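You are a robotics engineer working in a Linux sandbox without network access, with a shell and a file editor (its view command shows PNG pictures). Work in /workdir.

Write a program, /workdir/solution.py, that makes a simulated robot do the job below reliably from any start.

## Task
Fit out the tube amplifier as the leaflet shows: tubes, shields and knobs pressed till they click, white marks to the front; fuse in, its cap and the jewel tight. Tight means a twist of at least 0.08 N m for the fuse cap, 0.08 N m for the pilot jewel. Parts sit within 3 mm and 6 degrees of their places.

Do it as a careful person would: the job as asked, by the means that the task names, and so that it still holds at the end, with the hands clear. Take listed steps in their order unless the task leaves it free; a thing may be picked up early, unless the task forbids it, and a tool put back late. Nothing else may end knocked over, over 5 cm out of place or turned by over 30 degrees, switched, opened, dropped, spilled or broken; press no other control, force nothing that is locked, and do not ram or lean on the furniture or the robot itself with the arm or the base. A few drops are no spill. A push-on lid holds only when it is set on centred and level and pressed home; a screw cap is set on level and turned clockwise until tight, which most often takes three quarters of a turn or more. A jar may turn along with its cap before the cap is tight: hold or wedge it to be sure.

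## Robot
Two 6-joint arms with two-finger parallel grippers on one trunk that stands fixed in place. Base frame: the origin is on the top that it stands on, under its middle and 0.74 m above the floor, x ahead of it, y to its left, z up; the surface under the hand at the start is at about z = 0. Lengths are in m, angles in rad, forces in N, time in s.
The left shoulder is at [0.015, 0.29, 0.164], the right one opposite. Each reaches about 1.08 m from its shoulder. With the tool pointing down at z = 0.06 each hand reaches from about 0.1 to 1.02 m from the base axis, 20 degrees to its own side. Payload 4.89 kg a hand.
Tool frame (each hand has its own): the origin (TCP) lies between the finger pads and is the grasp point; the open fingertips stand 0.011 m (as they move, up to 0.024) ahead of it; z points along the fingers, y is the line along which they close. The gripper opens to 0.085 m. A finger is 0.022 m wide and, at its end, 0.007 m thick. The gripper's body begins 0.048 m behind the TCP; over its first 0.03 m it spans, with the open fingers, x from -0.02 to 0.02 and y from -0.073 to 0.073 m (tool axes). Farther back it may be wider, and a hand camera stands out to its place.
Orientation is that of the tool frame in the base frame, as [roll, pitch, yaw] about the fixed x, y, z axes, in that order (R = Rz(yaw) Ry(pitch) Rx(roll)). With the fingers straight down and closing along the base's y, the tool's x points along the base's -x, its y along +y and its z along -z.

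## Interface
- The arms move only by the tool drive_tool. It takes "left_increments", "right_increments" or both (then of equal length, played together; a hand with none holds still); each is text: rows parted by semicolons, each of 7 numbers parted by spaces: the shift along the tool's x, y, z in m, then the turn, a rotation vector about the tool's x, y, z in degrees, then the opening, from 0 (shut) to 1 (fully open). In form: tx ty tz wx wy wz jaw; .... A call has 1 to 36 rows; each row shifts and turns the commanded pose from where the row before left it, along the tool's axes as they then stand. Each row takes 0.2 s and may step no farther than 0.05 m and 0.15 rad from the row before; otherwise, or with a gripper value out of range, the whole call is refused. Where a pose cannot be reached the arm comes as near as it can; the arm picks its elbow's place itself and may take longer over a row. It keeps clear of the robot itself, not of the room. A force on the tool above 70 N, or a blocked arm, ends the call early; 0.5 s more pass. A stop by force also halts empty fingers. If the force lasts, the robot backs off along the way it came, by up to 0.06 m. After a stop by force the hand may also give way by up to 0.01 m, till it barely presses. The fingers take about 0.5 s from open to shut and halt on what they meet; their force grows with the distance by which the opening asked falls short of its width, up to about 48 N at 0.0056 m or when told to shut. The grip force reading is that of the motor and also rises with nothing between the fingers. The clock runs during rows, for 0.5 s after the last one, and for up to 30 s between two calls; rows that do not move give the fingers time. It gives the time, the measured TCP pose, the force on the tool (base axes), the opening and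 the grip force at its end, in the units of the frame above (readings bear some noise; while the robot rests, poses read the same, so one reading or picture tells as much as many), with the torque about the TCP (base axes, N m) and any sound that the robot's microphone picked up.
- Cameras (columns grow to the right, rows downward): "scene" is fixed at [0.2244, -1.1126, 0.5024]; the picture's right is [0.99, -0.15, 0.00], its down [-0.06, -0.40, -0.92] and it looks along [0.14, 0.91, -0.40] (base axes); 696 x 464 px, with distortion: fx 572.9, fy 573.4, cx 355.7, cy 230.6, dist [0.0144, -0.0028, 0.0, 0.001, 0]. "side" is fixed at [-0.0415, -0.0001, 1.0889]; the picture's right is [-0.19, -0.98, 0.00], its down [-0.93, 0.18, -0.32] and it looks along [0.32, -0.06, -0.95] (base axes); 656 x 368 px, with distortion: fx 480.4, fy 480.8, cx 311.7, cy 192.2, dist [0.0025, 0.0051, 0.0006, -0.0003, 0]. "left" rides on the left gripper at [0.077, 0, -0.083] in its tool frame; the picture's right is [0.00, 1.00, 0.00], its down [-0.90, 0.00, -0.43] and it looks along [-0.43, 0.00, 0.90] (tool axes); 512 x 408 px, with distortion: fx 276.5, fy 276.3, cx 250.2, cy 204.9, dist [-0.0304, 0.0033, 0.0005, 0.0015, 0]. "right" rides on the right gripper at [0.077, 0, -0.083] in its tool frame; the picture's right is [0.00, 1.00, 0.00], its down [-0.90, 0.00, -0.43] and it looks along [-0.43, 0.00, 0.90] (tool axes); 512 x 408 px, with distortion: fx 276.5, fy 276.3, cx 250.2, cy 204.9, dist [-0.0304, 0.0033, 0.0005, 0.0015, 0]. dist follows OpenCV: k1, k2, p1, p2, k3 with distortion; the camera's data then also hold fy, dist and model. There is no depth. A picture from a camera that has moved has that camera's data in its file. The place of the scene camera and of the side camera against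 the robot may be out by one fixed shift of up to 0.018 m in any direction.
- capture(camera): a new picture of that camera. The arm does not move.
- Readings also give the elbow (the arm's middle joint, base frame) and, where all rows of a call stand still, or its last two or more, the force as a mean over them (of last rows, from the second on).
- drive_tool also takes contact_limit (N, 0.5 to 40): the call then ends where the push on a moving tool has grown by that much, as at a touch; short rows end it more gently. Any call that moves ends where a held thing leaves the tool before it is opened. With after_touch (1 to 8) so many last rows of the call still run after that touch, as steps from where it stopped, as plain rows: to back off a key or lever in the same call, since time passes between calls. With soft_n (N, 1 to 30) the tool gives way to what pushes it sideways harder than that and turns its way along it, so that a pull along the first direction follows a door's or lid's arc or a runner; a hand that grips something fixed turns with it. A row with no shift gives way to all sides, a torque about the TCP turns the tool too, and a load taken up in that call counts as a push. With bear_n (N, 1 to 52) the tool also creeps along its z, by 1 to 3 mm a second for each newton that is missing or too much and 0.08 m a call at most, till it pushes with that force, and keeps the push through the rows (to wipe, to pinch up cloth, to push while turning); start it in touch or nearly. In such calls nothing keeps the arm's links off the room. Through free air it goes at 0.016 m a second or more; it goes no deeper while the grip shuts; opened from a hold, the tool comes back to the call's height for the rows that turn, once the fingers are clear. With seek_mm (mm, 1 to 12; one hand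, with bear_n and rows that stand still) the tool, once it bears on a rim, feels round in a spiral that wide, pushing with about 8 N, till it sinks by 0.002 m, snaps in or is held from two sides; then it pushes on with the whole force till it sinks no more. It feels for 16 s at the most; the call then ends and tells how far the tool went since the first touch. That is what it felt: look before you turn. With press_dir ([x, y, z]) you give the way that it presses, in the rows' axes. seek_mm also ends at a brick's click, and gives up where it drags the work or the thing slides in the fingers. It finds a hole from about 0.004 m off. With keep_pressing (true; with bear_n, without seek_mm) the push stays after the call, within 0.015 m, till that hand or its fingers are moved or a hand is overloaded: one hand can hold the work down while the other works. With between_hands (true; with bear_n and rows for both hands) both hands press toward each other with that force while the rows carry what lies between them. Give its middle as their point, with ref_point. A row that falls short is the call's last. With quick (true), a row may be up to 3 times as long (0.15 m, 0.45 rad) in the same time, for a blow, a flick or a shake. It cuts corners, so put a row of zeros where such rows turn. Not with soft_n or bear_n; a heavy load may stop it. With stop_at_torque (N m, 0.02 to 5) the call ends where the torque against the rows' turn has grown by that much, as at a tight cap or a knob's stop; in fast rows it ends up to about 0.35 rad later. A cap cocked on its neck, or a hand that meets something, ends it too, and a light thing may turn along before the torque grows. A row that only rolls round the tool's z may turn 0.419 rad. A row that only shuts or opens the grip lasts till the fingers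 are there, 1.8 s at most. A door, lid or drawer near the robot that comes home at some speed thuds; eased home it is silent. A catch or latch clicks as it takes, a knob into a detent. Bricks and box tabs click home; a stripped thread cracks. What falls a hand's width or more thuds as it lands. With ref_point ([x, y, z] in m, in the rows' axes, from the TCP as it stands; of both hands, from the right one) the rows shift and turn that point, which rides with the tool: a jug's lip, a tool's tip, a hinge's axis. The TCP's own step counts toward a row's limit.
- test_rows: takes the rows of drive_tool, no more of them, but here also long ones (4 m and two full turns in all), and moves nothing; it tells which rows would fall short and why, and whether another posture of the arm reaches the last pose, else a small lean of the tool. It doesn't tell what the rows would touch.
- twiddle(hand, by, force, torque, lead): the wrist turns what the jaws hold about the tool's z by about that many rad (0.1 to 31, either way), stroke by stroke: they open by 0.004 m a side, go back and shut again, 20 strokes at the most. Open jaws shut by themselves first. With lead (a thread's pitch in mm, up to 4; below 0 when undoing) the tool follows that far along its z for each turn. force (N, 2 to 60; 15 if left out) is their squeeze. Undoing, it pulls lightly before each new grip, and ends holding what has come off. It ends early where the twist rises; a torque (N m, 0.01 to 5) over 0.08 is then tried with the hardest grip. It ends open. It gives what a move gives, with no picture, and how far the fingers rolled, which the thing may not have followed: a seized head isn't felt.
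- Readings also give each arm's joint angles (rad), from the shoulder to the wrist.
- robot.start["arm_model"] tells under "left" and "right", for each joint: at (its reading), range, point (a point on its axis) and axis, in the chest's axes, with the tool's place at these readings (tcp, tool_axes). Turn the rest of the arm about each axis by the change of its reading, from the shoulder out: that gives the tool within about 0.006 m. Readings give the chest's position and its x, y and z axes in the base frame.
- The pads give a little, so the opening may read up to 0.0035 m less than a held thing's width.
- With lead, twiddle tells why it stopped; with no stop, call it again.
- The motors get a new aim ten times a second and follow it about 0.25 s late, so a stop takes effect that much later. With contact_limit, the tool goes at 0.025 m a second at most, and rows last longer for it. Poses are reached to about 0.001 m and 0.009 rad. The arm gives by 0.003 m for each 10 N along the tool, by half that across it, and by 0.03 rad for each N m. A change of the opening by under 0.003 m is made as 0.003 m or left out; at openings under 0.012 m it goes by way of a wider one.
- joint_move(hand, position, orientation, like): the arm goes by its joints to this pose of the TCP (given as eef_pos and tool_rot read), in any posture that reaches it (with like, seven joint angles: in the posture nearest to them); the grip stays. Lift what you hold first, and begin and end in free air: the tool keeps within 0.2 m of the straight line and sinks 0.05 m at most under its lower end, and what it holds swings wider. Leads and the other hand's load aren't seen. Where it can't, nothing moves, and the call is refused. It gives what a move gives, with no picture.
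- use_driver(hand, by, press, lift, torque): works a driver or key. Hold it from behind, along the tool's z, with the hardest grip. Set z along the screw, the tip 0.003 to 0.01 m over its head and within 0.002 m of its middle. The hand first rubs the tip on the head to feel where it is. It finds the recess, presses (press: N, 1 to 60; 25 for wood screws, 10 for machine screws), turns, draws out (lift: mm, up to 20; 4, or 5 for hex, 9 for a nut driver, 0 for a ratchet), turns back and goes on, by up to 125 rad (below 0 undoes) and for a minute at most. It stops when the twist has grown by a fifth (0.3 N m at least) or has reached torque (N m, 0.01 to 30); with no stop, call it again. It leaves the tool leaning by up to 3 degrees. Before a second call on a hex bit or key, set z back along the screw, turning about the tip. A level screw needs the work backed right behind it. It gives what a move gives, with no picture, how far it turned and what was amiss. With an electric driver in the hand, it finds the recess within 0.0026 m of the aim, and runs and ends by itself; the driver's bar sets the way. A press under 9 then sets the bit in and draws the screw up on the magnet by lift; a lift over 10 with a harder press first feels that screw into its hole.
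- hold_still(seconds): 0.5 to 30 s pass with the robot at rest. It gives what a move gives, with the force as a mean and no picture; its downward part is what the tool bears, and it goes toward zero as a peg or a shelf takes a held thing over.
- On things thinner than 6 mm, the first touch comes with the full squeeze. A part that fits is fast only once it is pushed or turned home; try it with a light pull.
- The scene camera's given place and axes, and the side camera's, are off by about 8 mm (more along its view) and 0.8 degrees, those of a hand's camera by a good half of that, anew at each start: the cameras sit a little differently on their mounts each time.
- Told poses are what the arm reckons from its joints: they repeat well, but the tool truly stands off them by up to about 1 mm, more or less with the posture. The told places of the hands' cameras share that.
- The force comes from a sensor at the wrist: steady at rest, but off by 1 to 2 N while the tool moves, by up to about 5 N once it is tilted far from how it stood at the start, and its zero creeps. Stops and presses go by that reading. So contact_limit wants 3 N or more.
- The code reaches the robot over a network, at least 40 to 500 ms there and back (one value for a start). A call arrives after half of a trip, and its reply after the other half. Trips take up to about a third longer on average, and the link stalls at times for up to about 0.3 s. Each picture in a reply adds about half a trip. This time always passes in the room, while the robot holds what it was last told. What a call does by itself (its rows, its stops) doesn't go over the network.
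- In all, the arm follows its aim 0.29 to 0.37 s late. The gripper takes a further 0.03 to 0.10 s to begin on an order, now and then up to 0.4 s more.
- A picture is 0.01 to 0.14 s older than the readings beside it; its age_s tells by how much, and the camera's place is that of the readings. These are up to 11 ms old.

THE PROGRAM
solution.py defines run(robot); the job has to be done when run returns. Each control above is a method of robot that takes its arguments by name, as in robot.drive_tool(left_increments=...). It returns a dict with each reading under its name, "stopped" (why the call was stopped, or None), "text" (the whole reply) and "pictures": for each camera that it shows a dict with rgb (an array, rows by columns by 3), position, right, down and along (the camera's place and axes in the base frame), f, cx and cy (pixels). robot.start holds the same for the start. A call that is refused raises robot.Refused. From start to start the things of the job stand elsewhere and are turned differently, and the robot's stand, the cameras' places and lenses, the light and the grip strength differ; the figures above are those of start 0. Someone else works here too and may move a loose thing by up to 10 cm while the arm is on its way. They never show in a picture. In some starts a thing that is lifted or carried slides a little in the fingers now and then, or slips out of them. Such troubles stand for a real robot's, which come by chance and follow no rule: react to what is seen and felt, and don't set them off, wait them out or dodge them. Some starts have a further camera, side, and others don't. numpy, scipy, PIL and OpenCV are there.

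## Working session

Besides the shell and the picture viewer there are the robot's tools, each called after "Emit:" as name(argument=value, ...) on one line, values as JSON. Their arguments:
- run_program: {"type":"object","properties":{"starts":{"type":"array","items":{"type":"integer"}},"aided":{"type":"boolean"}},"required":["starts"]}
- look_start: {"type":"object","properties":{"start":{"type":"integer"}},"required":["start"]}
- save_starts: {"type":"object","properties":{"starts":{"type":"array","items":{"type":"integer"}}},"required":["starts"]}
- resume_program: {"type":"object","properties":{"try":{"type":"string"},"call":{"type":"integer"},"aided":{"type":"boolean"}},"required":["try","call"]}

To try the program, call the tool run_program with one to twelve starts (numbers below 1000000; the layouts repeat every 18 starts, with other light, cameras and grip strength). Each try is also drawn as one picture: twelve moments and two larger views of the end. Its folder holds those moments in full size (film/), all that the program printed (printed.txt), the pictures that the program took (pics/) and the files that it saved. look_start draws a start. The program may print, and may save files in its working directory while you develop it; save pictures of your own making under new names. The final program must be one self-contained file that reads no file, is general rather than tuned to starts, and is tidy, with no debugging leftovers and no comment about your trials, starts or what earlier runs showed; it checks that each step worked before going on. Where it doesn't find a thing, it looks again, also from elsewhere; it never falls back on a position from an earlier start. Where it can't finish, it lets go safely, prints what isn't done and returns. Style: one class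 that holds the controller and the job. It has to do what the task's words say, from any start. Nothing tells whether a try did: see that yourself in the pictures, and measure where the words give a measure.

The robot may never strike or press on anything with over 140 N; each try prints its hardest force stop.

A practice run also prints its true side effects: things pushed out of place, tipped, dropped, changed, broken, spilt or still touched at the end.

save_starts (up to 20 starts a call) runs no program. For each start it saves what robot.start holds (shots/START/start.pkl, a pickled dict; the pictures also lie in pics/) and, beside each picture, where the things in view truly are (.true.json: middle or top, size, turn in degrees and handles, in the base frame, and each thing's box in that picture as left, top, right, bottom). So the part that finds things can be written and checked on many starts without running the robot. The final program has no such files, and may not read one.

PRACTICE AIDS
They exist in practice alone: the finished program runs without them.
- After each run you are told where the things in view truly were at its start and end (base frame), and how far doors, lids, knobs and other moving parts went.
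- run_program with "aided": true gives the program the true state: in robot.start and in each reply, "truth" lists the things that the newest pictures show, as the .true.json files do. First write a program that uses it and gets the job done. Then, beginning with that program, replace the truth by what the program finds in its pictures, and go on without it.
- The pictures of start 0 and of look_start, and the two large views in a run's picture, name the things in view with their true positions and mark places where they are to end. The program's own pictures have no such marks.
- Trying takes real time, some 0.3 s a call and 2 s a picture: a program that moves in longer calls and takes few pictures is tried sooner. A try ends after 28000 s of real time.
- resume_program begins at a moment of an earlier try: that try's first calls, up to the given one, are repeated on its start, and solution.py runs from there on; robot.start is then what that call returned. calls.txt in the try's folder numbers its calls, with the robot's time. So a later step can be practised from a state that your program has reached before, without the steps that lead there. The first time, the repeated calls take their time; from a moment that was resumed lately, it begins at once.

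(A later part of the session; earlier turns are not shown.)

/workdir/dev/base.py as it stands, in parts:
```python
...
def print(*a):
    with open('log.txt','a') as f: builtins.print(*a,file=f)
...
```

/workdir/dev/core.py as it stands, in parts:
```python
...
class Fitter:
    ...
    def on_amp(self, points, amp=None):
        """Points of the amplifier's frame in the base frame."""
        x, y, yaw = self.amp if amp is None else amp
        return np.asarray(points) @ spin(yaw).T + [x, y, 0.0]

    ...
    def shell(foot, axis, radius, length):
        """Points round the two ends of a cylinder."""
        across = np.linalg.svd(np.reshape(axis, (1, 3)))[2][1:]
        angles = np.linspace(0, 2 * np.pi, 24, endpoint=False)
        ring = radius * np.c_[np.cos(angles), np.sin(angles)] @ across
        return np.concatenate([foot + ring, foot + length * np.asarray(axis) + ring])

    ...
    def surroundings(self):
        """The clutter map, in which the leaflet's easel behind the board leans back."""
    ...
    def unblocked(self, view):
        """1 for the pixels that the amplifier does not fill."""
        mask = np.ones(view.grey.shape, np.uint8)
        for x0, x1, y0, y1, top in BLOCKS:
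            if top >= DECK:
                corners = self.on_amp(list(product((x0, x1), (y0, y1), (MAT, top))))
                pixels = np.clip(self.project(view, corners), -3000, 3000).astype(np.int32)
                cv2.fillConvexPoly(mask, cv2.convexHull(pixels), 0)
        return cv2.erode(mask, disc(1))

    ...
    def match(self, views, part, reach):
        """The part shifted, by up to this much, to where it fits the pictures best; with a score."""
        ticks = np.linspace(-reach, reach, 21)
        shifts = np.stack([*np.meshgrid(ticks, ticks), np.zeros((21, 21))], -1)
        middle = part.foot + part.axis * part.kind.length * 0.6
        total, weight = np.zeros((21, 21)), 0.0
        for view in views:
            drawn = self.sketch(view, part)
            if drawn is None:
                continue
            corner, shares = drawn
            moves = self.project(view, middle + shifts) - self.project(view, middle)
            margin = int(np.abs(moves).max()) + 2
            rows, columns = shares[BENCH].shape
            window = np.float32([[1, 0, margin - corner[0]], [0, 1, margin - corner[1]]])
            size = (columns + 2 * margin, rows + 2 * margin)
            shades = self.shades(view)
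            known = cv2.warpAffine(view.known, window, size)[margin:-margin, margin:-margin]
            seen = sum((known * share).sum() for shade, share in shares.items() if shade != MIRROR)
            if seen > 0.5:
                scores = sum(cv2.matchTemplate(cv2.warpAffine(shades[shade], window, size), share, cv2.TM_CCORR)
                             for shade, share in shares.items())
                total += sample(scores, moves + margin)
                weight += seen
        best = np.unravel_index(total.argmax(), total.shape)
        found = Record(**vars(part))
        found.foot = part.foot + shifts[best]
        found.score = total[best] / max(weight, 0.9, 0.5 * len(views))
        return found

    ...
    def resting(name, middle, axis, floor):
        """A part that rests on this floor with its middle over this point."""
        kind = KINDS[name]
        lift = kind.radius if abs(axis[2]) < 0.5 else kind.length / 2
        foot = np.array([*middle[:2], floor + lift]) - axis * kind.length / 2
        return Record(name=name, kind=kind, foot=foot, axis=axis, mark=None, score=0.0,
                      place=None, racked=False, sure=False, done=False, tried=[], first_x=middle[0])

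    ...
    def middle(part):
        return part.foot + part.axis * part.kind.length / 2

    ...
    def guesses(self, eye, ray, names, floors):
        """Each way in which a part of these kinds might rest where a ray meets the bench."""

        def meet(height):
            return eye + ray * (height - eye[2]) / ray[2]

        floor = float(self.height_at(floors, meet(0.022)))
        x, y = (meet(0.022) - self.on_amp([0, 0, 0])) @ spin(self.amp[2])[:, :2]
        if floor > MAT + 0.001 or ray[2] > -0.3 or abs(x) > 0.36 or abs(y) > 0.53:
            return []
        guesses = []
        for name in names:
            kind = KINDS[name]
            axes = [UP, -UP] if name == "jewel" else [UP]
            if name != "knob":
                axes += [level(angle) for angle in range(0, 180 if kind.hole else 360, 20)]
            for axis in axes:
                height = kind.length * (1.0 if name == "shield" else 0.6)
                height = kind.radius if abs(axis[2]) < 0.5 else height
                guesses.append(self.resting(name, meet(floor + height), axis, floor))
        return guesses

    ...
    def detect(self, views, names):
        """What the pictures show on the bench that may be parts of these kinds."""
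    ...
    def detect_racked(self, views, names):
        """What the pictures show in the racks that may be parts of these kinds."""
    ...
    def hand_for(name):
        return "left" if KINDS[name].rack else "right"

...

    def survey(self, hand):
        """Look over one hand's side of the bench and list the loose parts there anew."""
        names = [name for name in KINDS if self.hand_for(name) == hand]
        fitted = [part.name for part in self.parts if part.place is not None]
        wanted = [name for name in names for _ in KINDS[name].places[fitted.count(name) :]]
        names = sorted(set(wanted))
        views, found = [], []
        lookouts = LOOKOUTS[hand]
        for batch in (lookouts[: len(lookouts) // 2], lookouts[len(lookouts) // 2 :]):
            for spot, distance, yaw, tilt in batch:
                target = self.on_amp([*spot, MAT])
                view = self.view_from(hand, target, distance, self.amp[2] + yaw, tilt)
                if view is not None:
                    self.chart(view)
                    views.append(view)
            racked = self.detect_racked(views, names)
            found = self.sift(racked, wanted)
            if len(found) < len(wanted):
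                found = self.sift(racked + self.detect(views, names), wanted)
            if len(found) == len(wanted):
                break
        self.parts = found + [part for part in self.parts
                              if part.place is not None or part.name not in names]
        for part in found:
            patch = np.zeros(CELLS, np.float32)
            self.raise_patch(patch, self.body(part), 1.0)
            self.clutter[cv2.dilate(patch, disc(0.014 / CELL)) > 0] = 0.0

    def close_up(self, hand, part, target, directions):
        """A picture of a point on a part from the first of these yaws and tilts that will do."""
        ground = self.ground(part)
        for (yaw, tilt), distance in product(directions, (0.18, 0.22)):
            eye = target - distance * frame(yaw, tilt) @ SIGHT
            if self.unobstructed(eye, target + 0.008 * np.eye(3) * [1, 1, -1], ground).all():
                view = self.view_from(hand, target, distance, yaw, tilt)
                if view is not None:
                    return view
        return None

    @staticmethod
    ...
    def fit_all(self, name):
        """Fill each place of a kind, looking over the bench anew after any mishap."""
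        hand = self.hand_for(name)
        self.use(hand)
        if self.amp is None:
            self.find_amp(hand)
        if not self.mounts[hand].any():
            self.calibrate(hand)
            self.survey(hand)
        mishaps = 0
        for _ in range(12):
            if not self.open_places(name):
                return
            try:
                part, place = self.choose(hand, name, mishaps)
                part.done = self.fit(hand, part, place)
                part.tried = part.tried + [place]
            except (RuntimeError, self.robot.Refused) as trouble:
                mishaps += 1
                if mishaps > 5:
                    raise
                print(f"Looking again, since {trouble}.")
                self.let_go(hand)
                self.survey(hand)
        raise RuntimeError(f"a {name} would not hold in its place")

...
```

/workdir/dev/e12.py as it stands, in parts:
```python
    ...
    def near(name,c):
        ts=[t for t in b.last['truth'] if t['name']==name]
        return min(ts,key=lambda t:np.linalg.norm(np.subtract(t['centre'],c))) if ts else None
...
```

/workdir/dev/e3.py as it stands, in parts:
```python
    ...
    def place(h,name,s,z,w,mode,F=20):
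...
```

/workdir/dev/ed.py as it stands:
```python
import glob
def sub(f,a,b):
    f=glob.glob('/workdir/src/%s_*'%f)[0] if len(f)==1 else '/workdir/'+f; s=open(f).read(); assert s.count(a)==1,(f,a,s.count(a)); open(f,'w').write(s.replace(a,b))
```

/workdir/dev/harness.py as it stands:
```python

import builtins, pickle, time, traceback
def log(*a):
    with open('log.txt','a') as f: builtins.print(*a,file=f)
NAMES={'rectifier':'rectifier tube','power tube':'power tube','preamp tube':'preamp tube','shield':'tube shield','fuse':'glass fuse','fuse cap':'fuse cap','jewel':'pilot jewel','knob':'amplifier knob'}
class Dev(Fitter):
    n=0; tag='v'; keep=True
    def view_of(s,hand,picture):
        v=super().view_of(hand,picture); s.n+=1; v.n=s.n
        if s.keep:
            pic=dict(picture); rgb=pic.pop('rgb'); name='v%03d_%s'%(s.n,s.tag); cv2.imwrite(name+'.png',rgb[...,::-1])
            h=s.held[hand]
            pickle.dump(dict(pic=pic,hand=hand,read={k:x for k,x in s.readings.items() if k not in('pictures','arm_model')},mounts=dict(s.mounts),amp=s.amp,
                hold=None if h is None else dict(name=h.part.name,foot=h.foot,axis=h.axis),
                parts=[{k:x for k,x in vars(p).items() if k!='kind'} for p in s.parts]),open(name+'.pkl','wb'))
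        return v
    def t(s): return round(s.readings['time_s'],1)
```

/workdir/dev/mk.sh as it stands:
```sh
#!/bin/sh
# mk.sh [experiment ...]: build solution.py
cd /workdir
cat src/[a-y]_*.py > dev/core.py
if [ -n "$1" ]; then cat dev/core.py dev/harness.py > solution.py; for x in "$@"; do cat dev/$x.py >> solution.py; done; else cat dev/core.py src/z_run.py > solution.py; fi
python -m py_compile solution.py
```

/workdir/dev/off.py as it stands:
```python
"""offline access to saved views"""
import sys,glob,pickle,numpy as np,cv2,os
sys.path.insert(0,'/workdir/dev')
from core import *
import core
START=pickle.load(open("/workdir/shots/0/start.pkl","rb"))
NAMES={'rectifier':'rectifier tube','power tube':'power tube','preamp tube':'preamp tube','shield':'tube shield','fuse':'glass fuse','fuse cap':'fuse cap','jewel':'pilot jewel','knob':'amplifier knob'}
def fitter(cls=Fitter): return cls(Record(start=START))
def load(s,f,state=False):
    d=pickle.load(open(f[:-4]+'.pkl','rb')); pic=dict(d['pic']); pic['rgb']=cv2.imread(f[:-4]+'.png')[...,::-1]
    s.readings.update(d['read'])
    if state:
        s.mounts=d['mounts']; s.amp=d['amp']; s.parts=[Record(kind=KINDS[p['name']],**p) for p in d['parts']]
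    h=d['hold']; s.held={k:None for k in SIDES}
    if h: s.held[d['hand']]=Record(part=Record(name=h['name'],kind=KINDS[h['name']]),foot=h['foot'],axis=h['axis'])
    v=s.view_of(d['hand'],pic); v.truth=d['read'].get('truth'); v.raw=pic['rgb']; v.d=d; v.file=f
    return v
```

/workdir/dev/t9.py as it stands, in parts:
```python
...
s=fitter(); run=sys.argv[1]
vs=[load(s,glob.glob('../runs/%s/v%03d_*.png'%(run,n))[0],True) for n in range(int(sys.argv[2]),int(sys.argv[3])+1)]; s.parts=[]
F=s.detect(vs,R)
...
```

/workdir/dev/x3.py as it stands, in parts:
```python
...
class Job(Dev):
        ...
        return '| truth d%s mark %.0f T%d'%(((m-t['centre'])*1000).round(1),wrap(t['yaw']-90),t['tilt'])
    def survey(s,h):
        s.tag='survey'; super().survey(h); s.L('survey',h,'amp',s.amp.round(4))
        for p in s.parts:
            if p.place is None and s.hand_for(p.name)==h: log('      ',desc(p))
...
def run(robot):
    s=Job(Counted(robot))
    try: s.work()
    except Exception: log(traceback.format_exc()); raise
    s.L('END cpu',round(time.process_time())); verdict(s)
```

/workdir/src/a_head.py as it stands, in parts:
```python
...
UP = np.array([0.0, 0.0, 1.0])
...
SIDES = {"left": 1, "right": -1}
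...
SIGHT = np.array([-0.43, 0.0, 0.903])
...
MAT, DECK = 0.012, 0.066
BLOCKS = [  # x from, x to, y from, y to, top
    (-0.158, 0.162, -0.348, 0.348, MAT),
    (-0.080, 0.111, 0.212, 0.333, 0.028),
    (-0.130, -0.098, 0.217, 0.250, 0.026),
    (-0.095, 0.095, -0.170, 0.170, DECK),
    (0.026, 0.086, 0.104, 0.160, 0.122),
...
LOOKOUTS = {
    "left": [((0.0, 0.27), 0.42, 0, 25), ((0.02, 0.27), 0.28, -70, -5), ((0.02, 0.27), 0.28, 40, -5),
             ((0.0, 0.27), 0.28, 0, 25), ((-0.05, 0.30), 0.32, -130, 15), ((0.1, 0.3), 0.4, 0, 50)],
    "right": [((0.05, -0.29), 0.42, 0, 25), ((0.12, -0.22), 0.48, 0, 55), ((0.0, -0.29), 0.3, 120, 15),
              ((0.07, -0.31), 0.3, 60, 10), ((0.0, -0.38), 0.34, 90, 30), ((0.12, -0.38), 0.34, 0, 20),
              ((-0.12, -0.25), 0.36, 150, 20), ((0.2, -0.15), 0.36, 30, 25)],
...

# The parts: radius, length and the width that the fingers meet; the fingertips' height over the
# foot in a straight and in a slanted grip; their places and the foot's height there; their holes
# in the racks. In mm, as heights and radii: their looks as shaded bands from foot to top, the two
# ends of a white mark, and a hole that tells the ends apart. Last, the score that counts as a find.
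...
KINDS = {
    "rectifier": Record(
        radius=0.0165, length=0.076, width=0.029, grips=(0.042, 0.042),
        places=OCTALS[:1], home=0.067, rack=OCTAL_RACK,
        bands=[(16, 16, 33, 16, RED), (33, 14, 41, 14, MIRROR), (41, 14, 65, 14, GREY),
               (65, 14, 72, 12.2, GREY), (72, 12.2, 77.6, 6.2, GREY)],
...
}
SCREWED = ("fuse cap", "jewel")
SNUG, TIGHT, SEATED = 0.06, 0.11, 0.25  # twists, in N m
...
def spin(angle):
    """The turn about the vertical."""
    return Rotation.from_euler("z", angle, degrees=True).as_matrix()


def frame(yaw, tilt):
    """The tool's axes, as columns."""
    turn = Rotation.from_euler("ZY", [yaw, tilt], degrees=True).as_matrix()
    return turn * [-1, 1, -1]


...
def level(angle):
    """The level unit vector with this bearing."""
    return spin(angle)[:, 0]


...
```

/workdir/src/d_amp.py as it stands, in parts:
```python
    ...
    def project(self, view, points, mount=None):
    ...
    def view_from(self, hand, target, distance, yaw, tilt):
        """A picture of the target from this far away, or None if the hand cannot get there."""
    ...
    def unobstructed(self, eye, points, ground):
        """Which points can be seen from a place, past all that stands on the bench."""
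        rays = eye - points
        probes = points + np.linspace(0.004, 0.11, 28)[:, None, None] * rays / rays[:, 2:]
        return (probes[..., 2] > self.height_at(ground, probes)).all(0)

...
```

View /tmp/m.png

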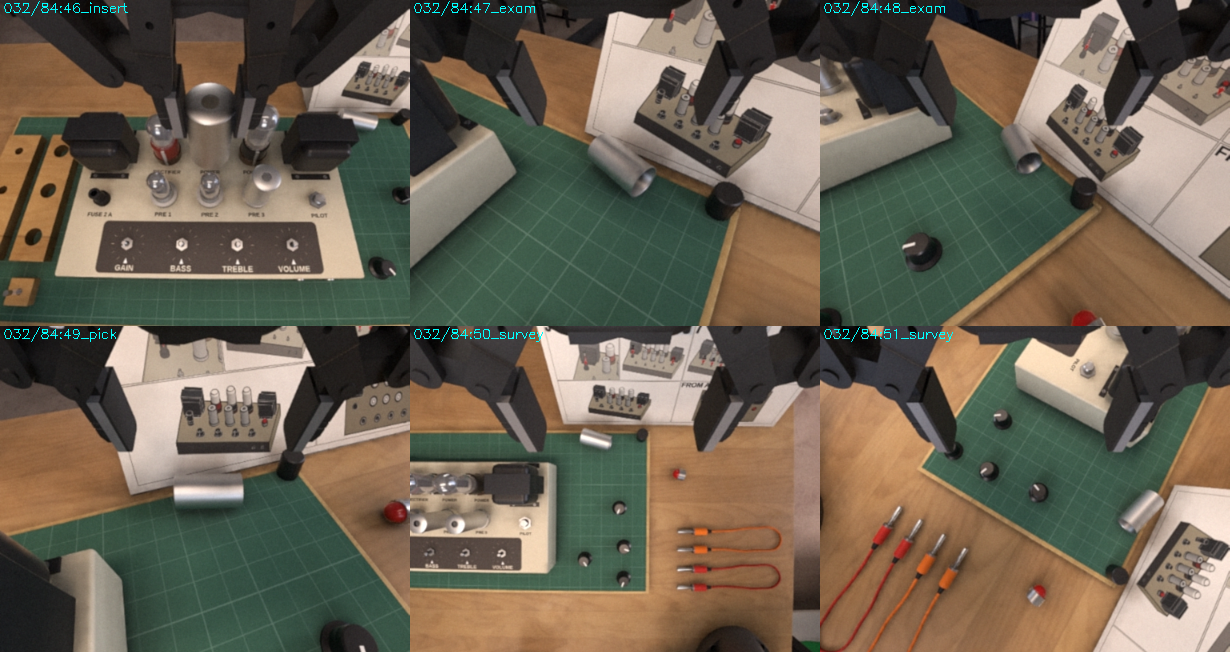

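```bash
cd /workdir/dev; cat > p.py <<'E'
from ed import sub
# backdrop
sub('f','''    def close_up(self, hand, part, target, directions):
        """A picture of a point on a part from the first of these yaws and tilts that will do."""
        ground = self.ground(part)
        for (yaw, tilt), distance in product(directions, (0.18, 0.22)):
            eye = target - distance * frame(yaw, tilt) @ SIGHT
            if self.unobstructed(eye, target + 0.008 * np.eye(3) * [1, 1, -1], ground).all():
                view = self.view_from(hand, target, distance, yaw, tilt)
                if view is not None:
                    return view
        return None
''','''    def stands_out(self, eye, part, ground):
        """Whether a part is seen against the bare bench from this place."""
        body = self.shell(part.foot, part.axis, part.kind.radius + 0.003, part.kind.length)
        behind = body + (eye - body) * (MAT + 0.006 - body[:, 2:]) / (eye[2] - body[:, 2:])
        return self.unobstructed(eye, behind, ground).mean() > 0.9

    def close_up(self, hand, part, target, directions):
        """A picture of a point on a part from the first of these yaws and tilts that will do."""
        ground = self.ground(part)
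        backdrop = np.maximum(ground, self.surroundings())
        loose = part.place is None and not part.racked
        for plain, (yaw, tilt), distance in product({loose, False}, directions, (0.18, 0.22)):
            eye = target - distance * frame(yaw, tilt) @ SIGHT
            if plain and not self.stands_out(eye, part, backdrop):
                continue
            if self.unobstructed(eye, target + 0.008 * np.eye(3) * [1, 1, -1], ground).all():
                view = self.view_from(hand, target, distance, yaw, tilt)
                if view is not None:
                    return view
        return None
'''.replace('{loose, False}','(True, False)[not loose :]'))
E
python p.py; cat t1.py crops.py; ls ../runs | tr '\n' ' '
```

```text
"""t1.py pattern...: right-hand survey detection on saved views"""
from crops import *
import time
from multiprocessing import Pool
INV={v:k for k,v in NAMES.items()}
R=['shield','knob','fuse cap','jewel']
def d(p): return '%s%s%.2f'%(p.name[0],'^v-'[0 if p.axis[2]>.5 else 1 if p.axis[2]<-.5 else 2],p.score)
def first_survey(s,run):
    vs=[]; last=None
    for f in sorted(glob.glob(run+'/v*survey.png')):
        n=int(os.path.basename(f)[1:4])
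        if pickle.load(open(f[:-4]+'.pkl','rb'))['hand']!='right': continue
        if last is not None and n!=last+1: break
        vs.append(load(s,f,True)); last=n
        if len(vs)==8: break
    return vs
def one(run):
    s=fitter(); vs=first_survey(s,run); s.parts=[p for p in s.parts if getattr(p,'place',None)]
    if not vs: return ''
    T={}
    for v in vs:
        for t in v.truth or []:
            if INV.get(t['name']) in R: T={k:x for k,x in T.items() if np.hypot(k[0]-t['centre'][0],k[1]-t['centre'][1])>.018}; T[tuple(t['centre'][:2])]=t
    F=s.detect(vs,R); used=set(); out=[]
    for t in sorted(T.values(),key=lambda t:t['name']):
        near=sorted([(i,p) for i,p in enumerate(F) if np.linalg.norm(s.middle(p)[:2]-t['centre'][:2])<.025],key=lambda x:-x[1].score); used|={i for i,p in near}
        if not near: out.append('MISS '+t['name']); continue
        p=near[0][1]; ok=p.name==INV[t['name']] and abs(np.degrees(np.arccos(p.axis[2]))-t['tilt'])<(30 if p.name=='jewel' else 30) 
        alt=[q for i,q in near if q.name!=p.name or abs(q.axis[2]-p.axis[2])>.5]
        err=np.linalg.norm(s.middle(p)[:2]-t['centre'][:2])*1000
        out.append(('' if ok else 'WRONG[%s T%d]'%(INV[t['name']],t['tilt']))+d(p)+('/%.1f'%err if err>2.5 else '')+('('+d(alt[0])+')' if alt and alt[0].score>p.score-.15 else ''))
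    other=sorted([p for i,p in enumerate(F) if i not in used],key=lambda p:-p.score)
    return '%s n%d %s | %s'%(run[8:].replace('_start',':'),len(vs),' '.join(out),' '.join(d(p) for p in other[:2]))
if __name__=='__main__':
    runs=[r for a in sys.argv[1:] for r in sorted(glob.glob('../runs/'+a))]
    for line in Pool(2).imap(one,runs): print(line)
from off import *
def near_truth(s,v,name):
    ts=[t for t in v.truth if t['name']==NAMES[name]]
    if not ts: return None
    return min(ts,key=lambda t:np.linalg.norm(s.project(v,np.array(t['centre']))-v.middle))
TAGS={k.replace(' ',''):k for k in NAMES}
def tagname(f):
    t=os.path.basename(f)[5:-4]; return TAGS[t.rstrip('L')]
def crop(im,c,r,z):
    M=np.array([[-1/z,0,c[0]+r],[0,-1/z,c[1]+r]]); return cv2.warpAffine(im,M,(round(2*r*z),)*2,flags=cv2.INTER_CUBIC|cv2.WARP_INVERSE_MAP)
def sheet(ims,cols,out='/tmp/m.png'):
    while len(ims)%cols: ims.append(ims[0]*0)
    cv2.imwrite(out,np.vstack([np.hstack(ims[i:i+cols]) for i in range(0,len(ims),cols)]))
if __name__=='__main__':
    r=int(sys.argv[1]); z=float(sys.argv[2]); cols=int(sys.argv[3]); ims=[]; s=fitter()
    for f in filter(os.path.exists,sys.argv[4:]):
        v=load(s,f,True); t=near_truth(s,v,tagname(f)); c=v.middle if t is None else s.project(v,np.array(t['centre']))
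        im=crop((255*(v.raw[...,::-1]/255)**0.7).astype(np.uint8),c,r,z); d=s.eye(v)[0]-(t['centre'] if t else 0)
        cv2.putText(im,'%s %s y%d T%d'%(f.split('start')[1][:2],os.path.basename(f)[1:4],wrap(t['yaw']-bearing(d)),t['tilt']) if t else '-',(2,11),0,0.4,(0,255,255)); ims.append(im)
    sheet(ims,cols)
003_start0 004_start7 005_start7 006_start7 007_start7 008_start7 009_start7 010_start7 011_start7 012_start16 013_start16 014_start16 014_start7 015_start16 015_start7 016_start1 016_start10 016_start11 016_start2 016_start25 016_start26 016_start3 016_start4 016_start5 016_start8 017_start10 018_start11 018_start26 018_start27 018_start30 018_start32 018_start33 018_start4 018_start5 019_start33 020_start0 020_start15 021_start0 021_start15 022_start36 022_start37 022_start39 022_start42 022_start44 022_start45 022_start46 022_start48 022_start49 022_start51 023_start0 023_start7 024_start0 024_start7 025_start5 025_start7 026_start7 027_start21 027_start7 028_start60 028_start62 028_start63 028_start64 028_start65 028_start66 028_start67 028_start69 029_start67 030_start67 031_start3 031_start4 031_start5 031_start7 032_start72 032_start73 032_start74 032_start75 032_start76 032_start77 032_start78 032_start79 032_start84 032_start85 032_start86 032_start88 033_start78 034_start78 
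```

```bash
cd /workdir/dev; python t1.py '028_*' '032_*' > /tmp/t1_before.txt; cat > p.py <<'E'
from ed import sub
sub('a','''

# The parts: radius,''','''
# Where it looks besides when one is missing, as for the left hand, and from which sides.
HIDEOUTS = [(0.19, 0.36), (0.18, 0.10), (0.18, -0.12), (-0.14, -0.12), (-0.14, 0.10), (-0.05, 0.45)]
HIDEOUT_VIEWS = [(0.34, 0, 25), (0.3, 60, 15), (0.3, -60, 15)]

# The parts: radius,''')
sub('f','''    def survey(self, hand):
        """Look over one hand's side of the bench and list the loose parts there anew."""''','''    def survey(self, hand, thorough=False):
        """Look over one hand's side of the bench, or all of it, and list its loose parts anew."""''')
sub('f','''        lookouts = LOOKOUTS[hand]
        for batch in (lookouts[: len(lookouts) // 2], lookouts[len(lookouts) // 2 :]):
''','''        near, half = LOOKOUTS[hand], len(LOOKOUTS[hand]) // 2
        far = [((x, y * SIDES[hand]), *station) for x, y in HIDEOUTS for station in HIDEOUT_VIEWS]
        for batch in [near + far] if thorough else [near[:half], near[half:], far]:
''')
sub('f','''        self.parts = found + [part''','''        if not views:
            raise RuntimeError("the bench cannot be seen")
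        self.parts = found + [part''')
sub('e','max(weight, 0.9, 0.5 * len(views))','max(weight, np.clip(len(views) / 2, 0.9, 2))')
sub('e','''        lift = kind.radius if abs(axis[2]) < 0.5 else kind.length / 2
''','''        lift = kind.radius + axis[2] * kind.length / 2 if abs(axis[2]) < 0.5 else kind.length / 2
''')
sub('e','''            axes = [UP, -UP] if name == "jewel" else [UP]
            if name != "knob":
                axes += [level(angle) for angle in range(0, 180 if kind.hole else 360, 20)]
''','''            sag = np.radians(KNOB_SAG if name == "knob" else 0)
            axes = [UP, -UP] if name in ("jewel", "knob") else [UP]
            axes += [np.cos(sag) * level(angle) - np.sin(sag) * UP
                     for angle in range(0, 180 if kind.hole else 360, 20)]
''')
sub('a','''SCREWED = (''','''KNOB_SAG = 11  # how far the axis of a lying knob slopes down from its skirt
SCREWED = (''')
sub('e','''        """1 for the pixels that the amplifier does not fill."""
        mask = np.ones(view.grey.shape, np.uint8)
        for x0, x1, y0, y1, top in BLOCKS:
            if top >= DECK:
                corners = self.on_amp(list(product((x0, x1), (y0, y1), (MAT, top))))
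                pixels = np.clip(self.project(view, corners), -3000, 3000).astype(np.int32)
                cv2.fillConvexPoly(mask, cv2.convexHull(pixels), 0)
''','''        """1 for the pixels that the amplifier and the parts on it do not fill."""
        shapes = [self.on_amp(list(product((x0, x1), (y0, y1), (MAT, top))))
                  for x0, x1, y0, y1, top in BLOCKS if top >= DECK]
        shapes += [self.body(part) for part in self.parts if part.place is not None]
        mask = np.ones(view.grey.shape, np.uint8)
        for shape in shapes:
            pixels = np.clip(self.project(view, shape), -3000, 3000).astype(np.int32)
            cv2.fillConvexPoly(mask, cv2.convexHull(pixels), 0)
''')
sub('i','''                self.survey(hand)
        raise''','''                self.survey(hand, thorough=mishaps == 3)
        raise''')
sub('dev/x3.py',"""def survey(s,h):
        s.tag='survey'; super().survey(h)""","""def survey(s,h,**k):
        s.tag='survey'; super().survey(h,**k)""")
E
python p.py; sh mk.sh x3; python t1.py '028_*' '032_*' > /tmp/t1_after.txt; cat /tmp/t1_after.txt; echo; sed 's/.*|//' /tmp/t1_before.txt | tr '\n' ';'
```

```text
028:60 n3 k^0.71(k-0.65) k^0.72(k-0.65) k^0.72(k-0.64) k^0.75(k-0.68) f^0.74(k-0.67) jv0.66 s^0.92 s^0.83 s-0.81 | j^0.59 j^0.58
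028:62 n3 k^0.75(k-0.66) k^0.80(k-0.68) k^0.78(k-0.66) k^0.77/2.7(k-0.72) f^0.64(k-0.60) j-0.73 s^0.91 s^0.86 s^0.87 | j^0.56 j^0.54
028:63 n3 k^0.74(k-0.66) k^0.80(k-0.71) k^0.78(k-0.67) k^0.76(k-0.73) f^0.71(k-0.66) jv0.86/4.3 s^0.92 s^0.90 s-0.84/3.3 | j^0.55 s-0.55
028:64 n3 k^0.76/2.7(k-0.66) k^0.79(k-0.68) k^0.77/2.6(k-0.64) k^0.74/3.2(k-0.62) WRONG[fuse cap T89]k-0.73 j^0.78 s^0.92 s^0.87 s^0.89 | j^0.56 j^0.53
028:65 n3 k^0.72(k-0.66) k^0.68(k-0.62) k^0.67(k-0.61) k^0.69(k-0.66) WRONG[fuse cap T0]k-0.64 j-0.76 s^0.91 s^0.87 s^0.88 | j^0.60 j^0.57
028:66 n3 k^0.74(k-0.64) k^0.76(k-0.69) k^0.76(k-0.65) k^0.74(k-0.64) f^0.55(k-0.55) j-0.77 s-0.82 s^0.90 s^0.88 | j^0.57 j^0.55
028:67 n3 k^0.72(k-0.65) k^0.72(k-0.67) k^0.70(k-0.66) k^0.73(k-0.69) WRONG[fuse cap T90]f^0.74(k-0.69) j^0.86 s^0.92 s-0.80/3.4 s^0.89 | s-0.61 s-0.61
028:69 n3 k^0.74/2.9(k-0.65) k^0.80(k-0.68) k^0.78(k-0.67) k^0.73(k-0.65) f^0.78(k-0.69) j-0.74 s^0.91 s-0.87/2.6 s-0.86 | j^0.56 j^0.54
032:72 n3 k^0.77(k-0.68) k^0.80(k-0.68) k^0.81(k-0.68) k^0.80(k-0.76) f^0.83 j^0.83 s^0.93 s^0.89 s-0.83 | j^0.54 j^0.54
032:73 n3 k^0.75(k-0.64) k^0.77(k-0.70) k^0.76(k-0.65) k^0.73(k-0.70) WRONG[fuse cap T89]k-0.71 j^0.75 s-0.78 s^0.89 s^0.88 | j^0.57 j^0.56
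032:74 n3 k^0.71(k-0.64) k^0.72(k-0.64) k^0.71(k-0.62) k^0.73(k-0.69) f^0.72(k-0.69) j^0.86 s-0.83 s^0.91 s^0.89 | j^0.58 j^0.57
032:75 n3 k^0.75(k-0.67) k^0.81(k-0.72) k^0.79(k-0.69) k^0.74(k-0.71) WRONG[fuse cap T89]f^0.74(k-0.69) j^0.75 s^0.93 s^0.88 s^0.87 | j^0.56 j^0.54
032:76 n3 k^0.77(k-0.68) k^0.74(k-0.65) k^0.79(k-0.67) k^0.79(k-0.75) WRONG[fuse cap T0]k-0.61 j^0.78 s^0.92 s^0.90 s^0.89 | j^0.54 j^0.52
032:77 n3 k^0.74(k-0.66) k^0.79(k-0.71) k^0.78(k-0.67) k^0.75(k-0.72) f^0.66/4.7(k-0.61) j^0.76 s^0.94 s^0.92 s^0.91 | j^0.54 j^0.53
032:78 n3 k^0.76(k-0.68) k^0.81(k-0.73) k^0.80(k-0.70) k^0.79(k-0.74) f^0.80(k-0.71) jv0.70 s^0.93 s^0.87 s-0.87 | j^0.54 j^0.52
032:79 n3 k^0.72(k-0.67) k^0.78(k-0.72) k^0.76(k-0.69) k^0.71(k-0.68) f^0.78(k-0.66) j^0.67 s^0.91 s^0.88 s^0.89 | j^0.58 j^0.58
032:84 n3 k^0.80/2.8(k-0.71) k^0.81(k-0.71) k^0.81(k-0.68) k^0.77(k-0.72) WRONG[fuse cap T0]k-0.55 j-0.76 s-0.84 s^0.87 s^0.89 | j^0.56 j^0.53
032:85 n3 k^0.77(k-0.67) k^0.78(k-0.68) k^0.78(k-0.68) k^0.78(k-0.73) f-0.75(f^0.74) j^0.88 s^0.94 s-0.80/3.0 s^0.91 | j^0.56 j^0.54
032:86 n3 k^0.75(k-0.67) k^0.82(k-0.71) k^0.80(k-0.65) k^0.76(k-0.72) f^0.81(k-0.69) j^0.80 s^0.92 s^0.91 s-0.86/3.1 | j^0.56 s-0.53
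032:88 n3 k^0.68(k-0.62) k^0.71(k-0.64) k^0.70(k-0.64) k^0.72(k-0.64) f^0.79(k-0.64) j^0.68 s^0.92 s^0.88 s^0.88 | j^0.58 j^0.56

 j^0.59 j^0.58; j^0.56 j^0.54; j^0.55 s-0.55; j^0.56 j^0.53; j^0.60 j^0.57; j^0.57 j^0.55; s-0.61 s-0.61; j^0.56 j^0.54; j^0.54 j^0.54; j^0.57 j^0.56; j^0.58 j^0.57; j^0.56 j^0.54; j^0.54 j^0.52; j^0.54 j^0.53; j^0.54 j^0.52; j^0.58 j^0.58; j^0.56 j^0.53; j^0.56 j^0.54; j^0.56 s-0.53; j^0.58 j^0.56;
```

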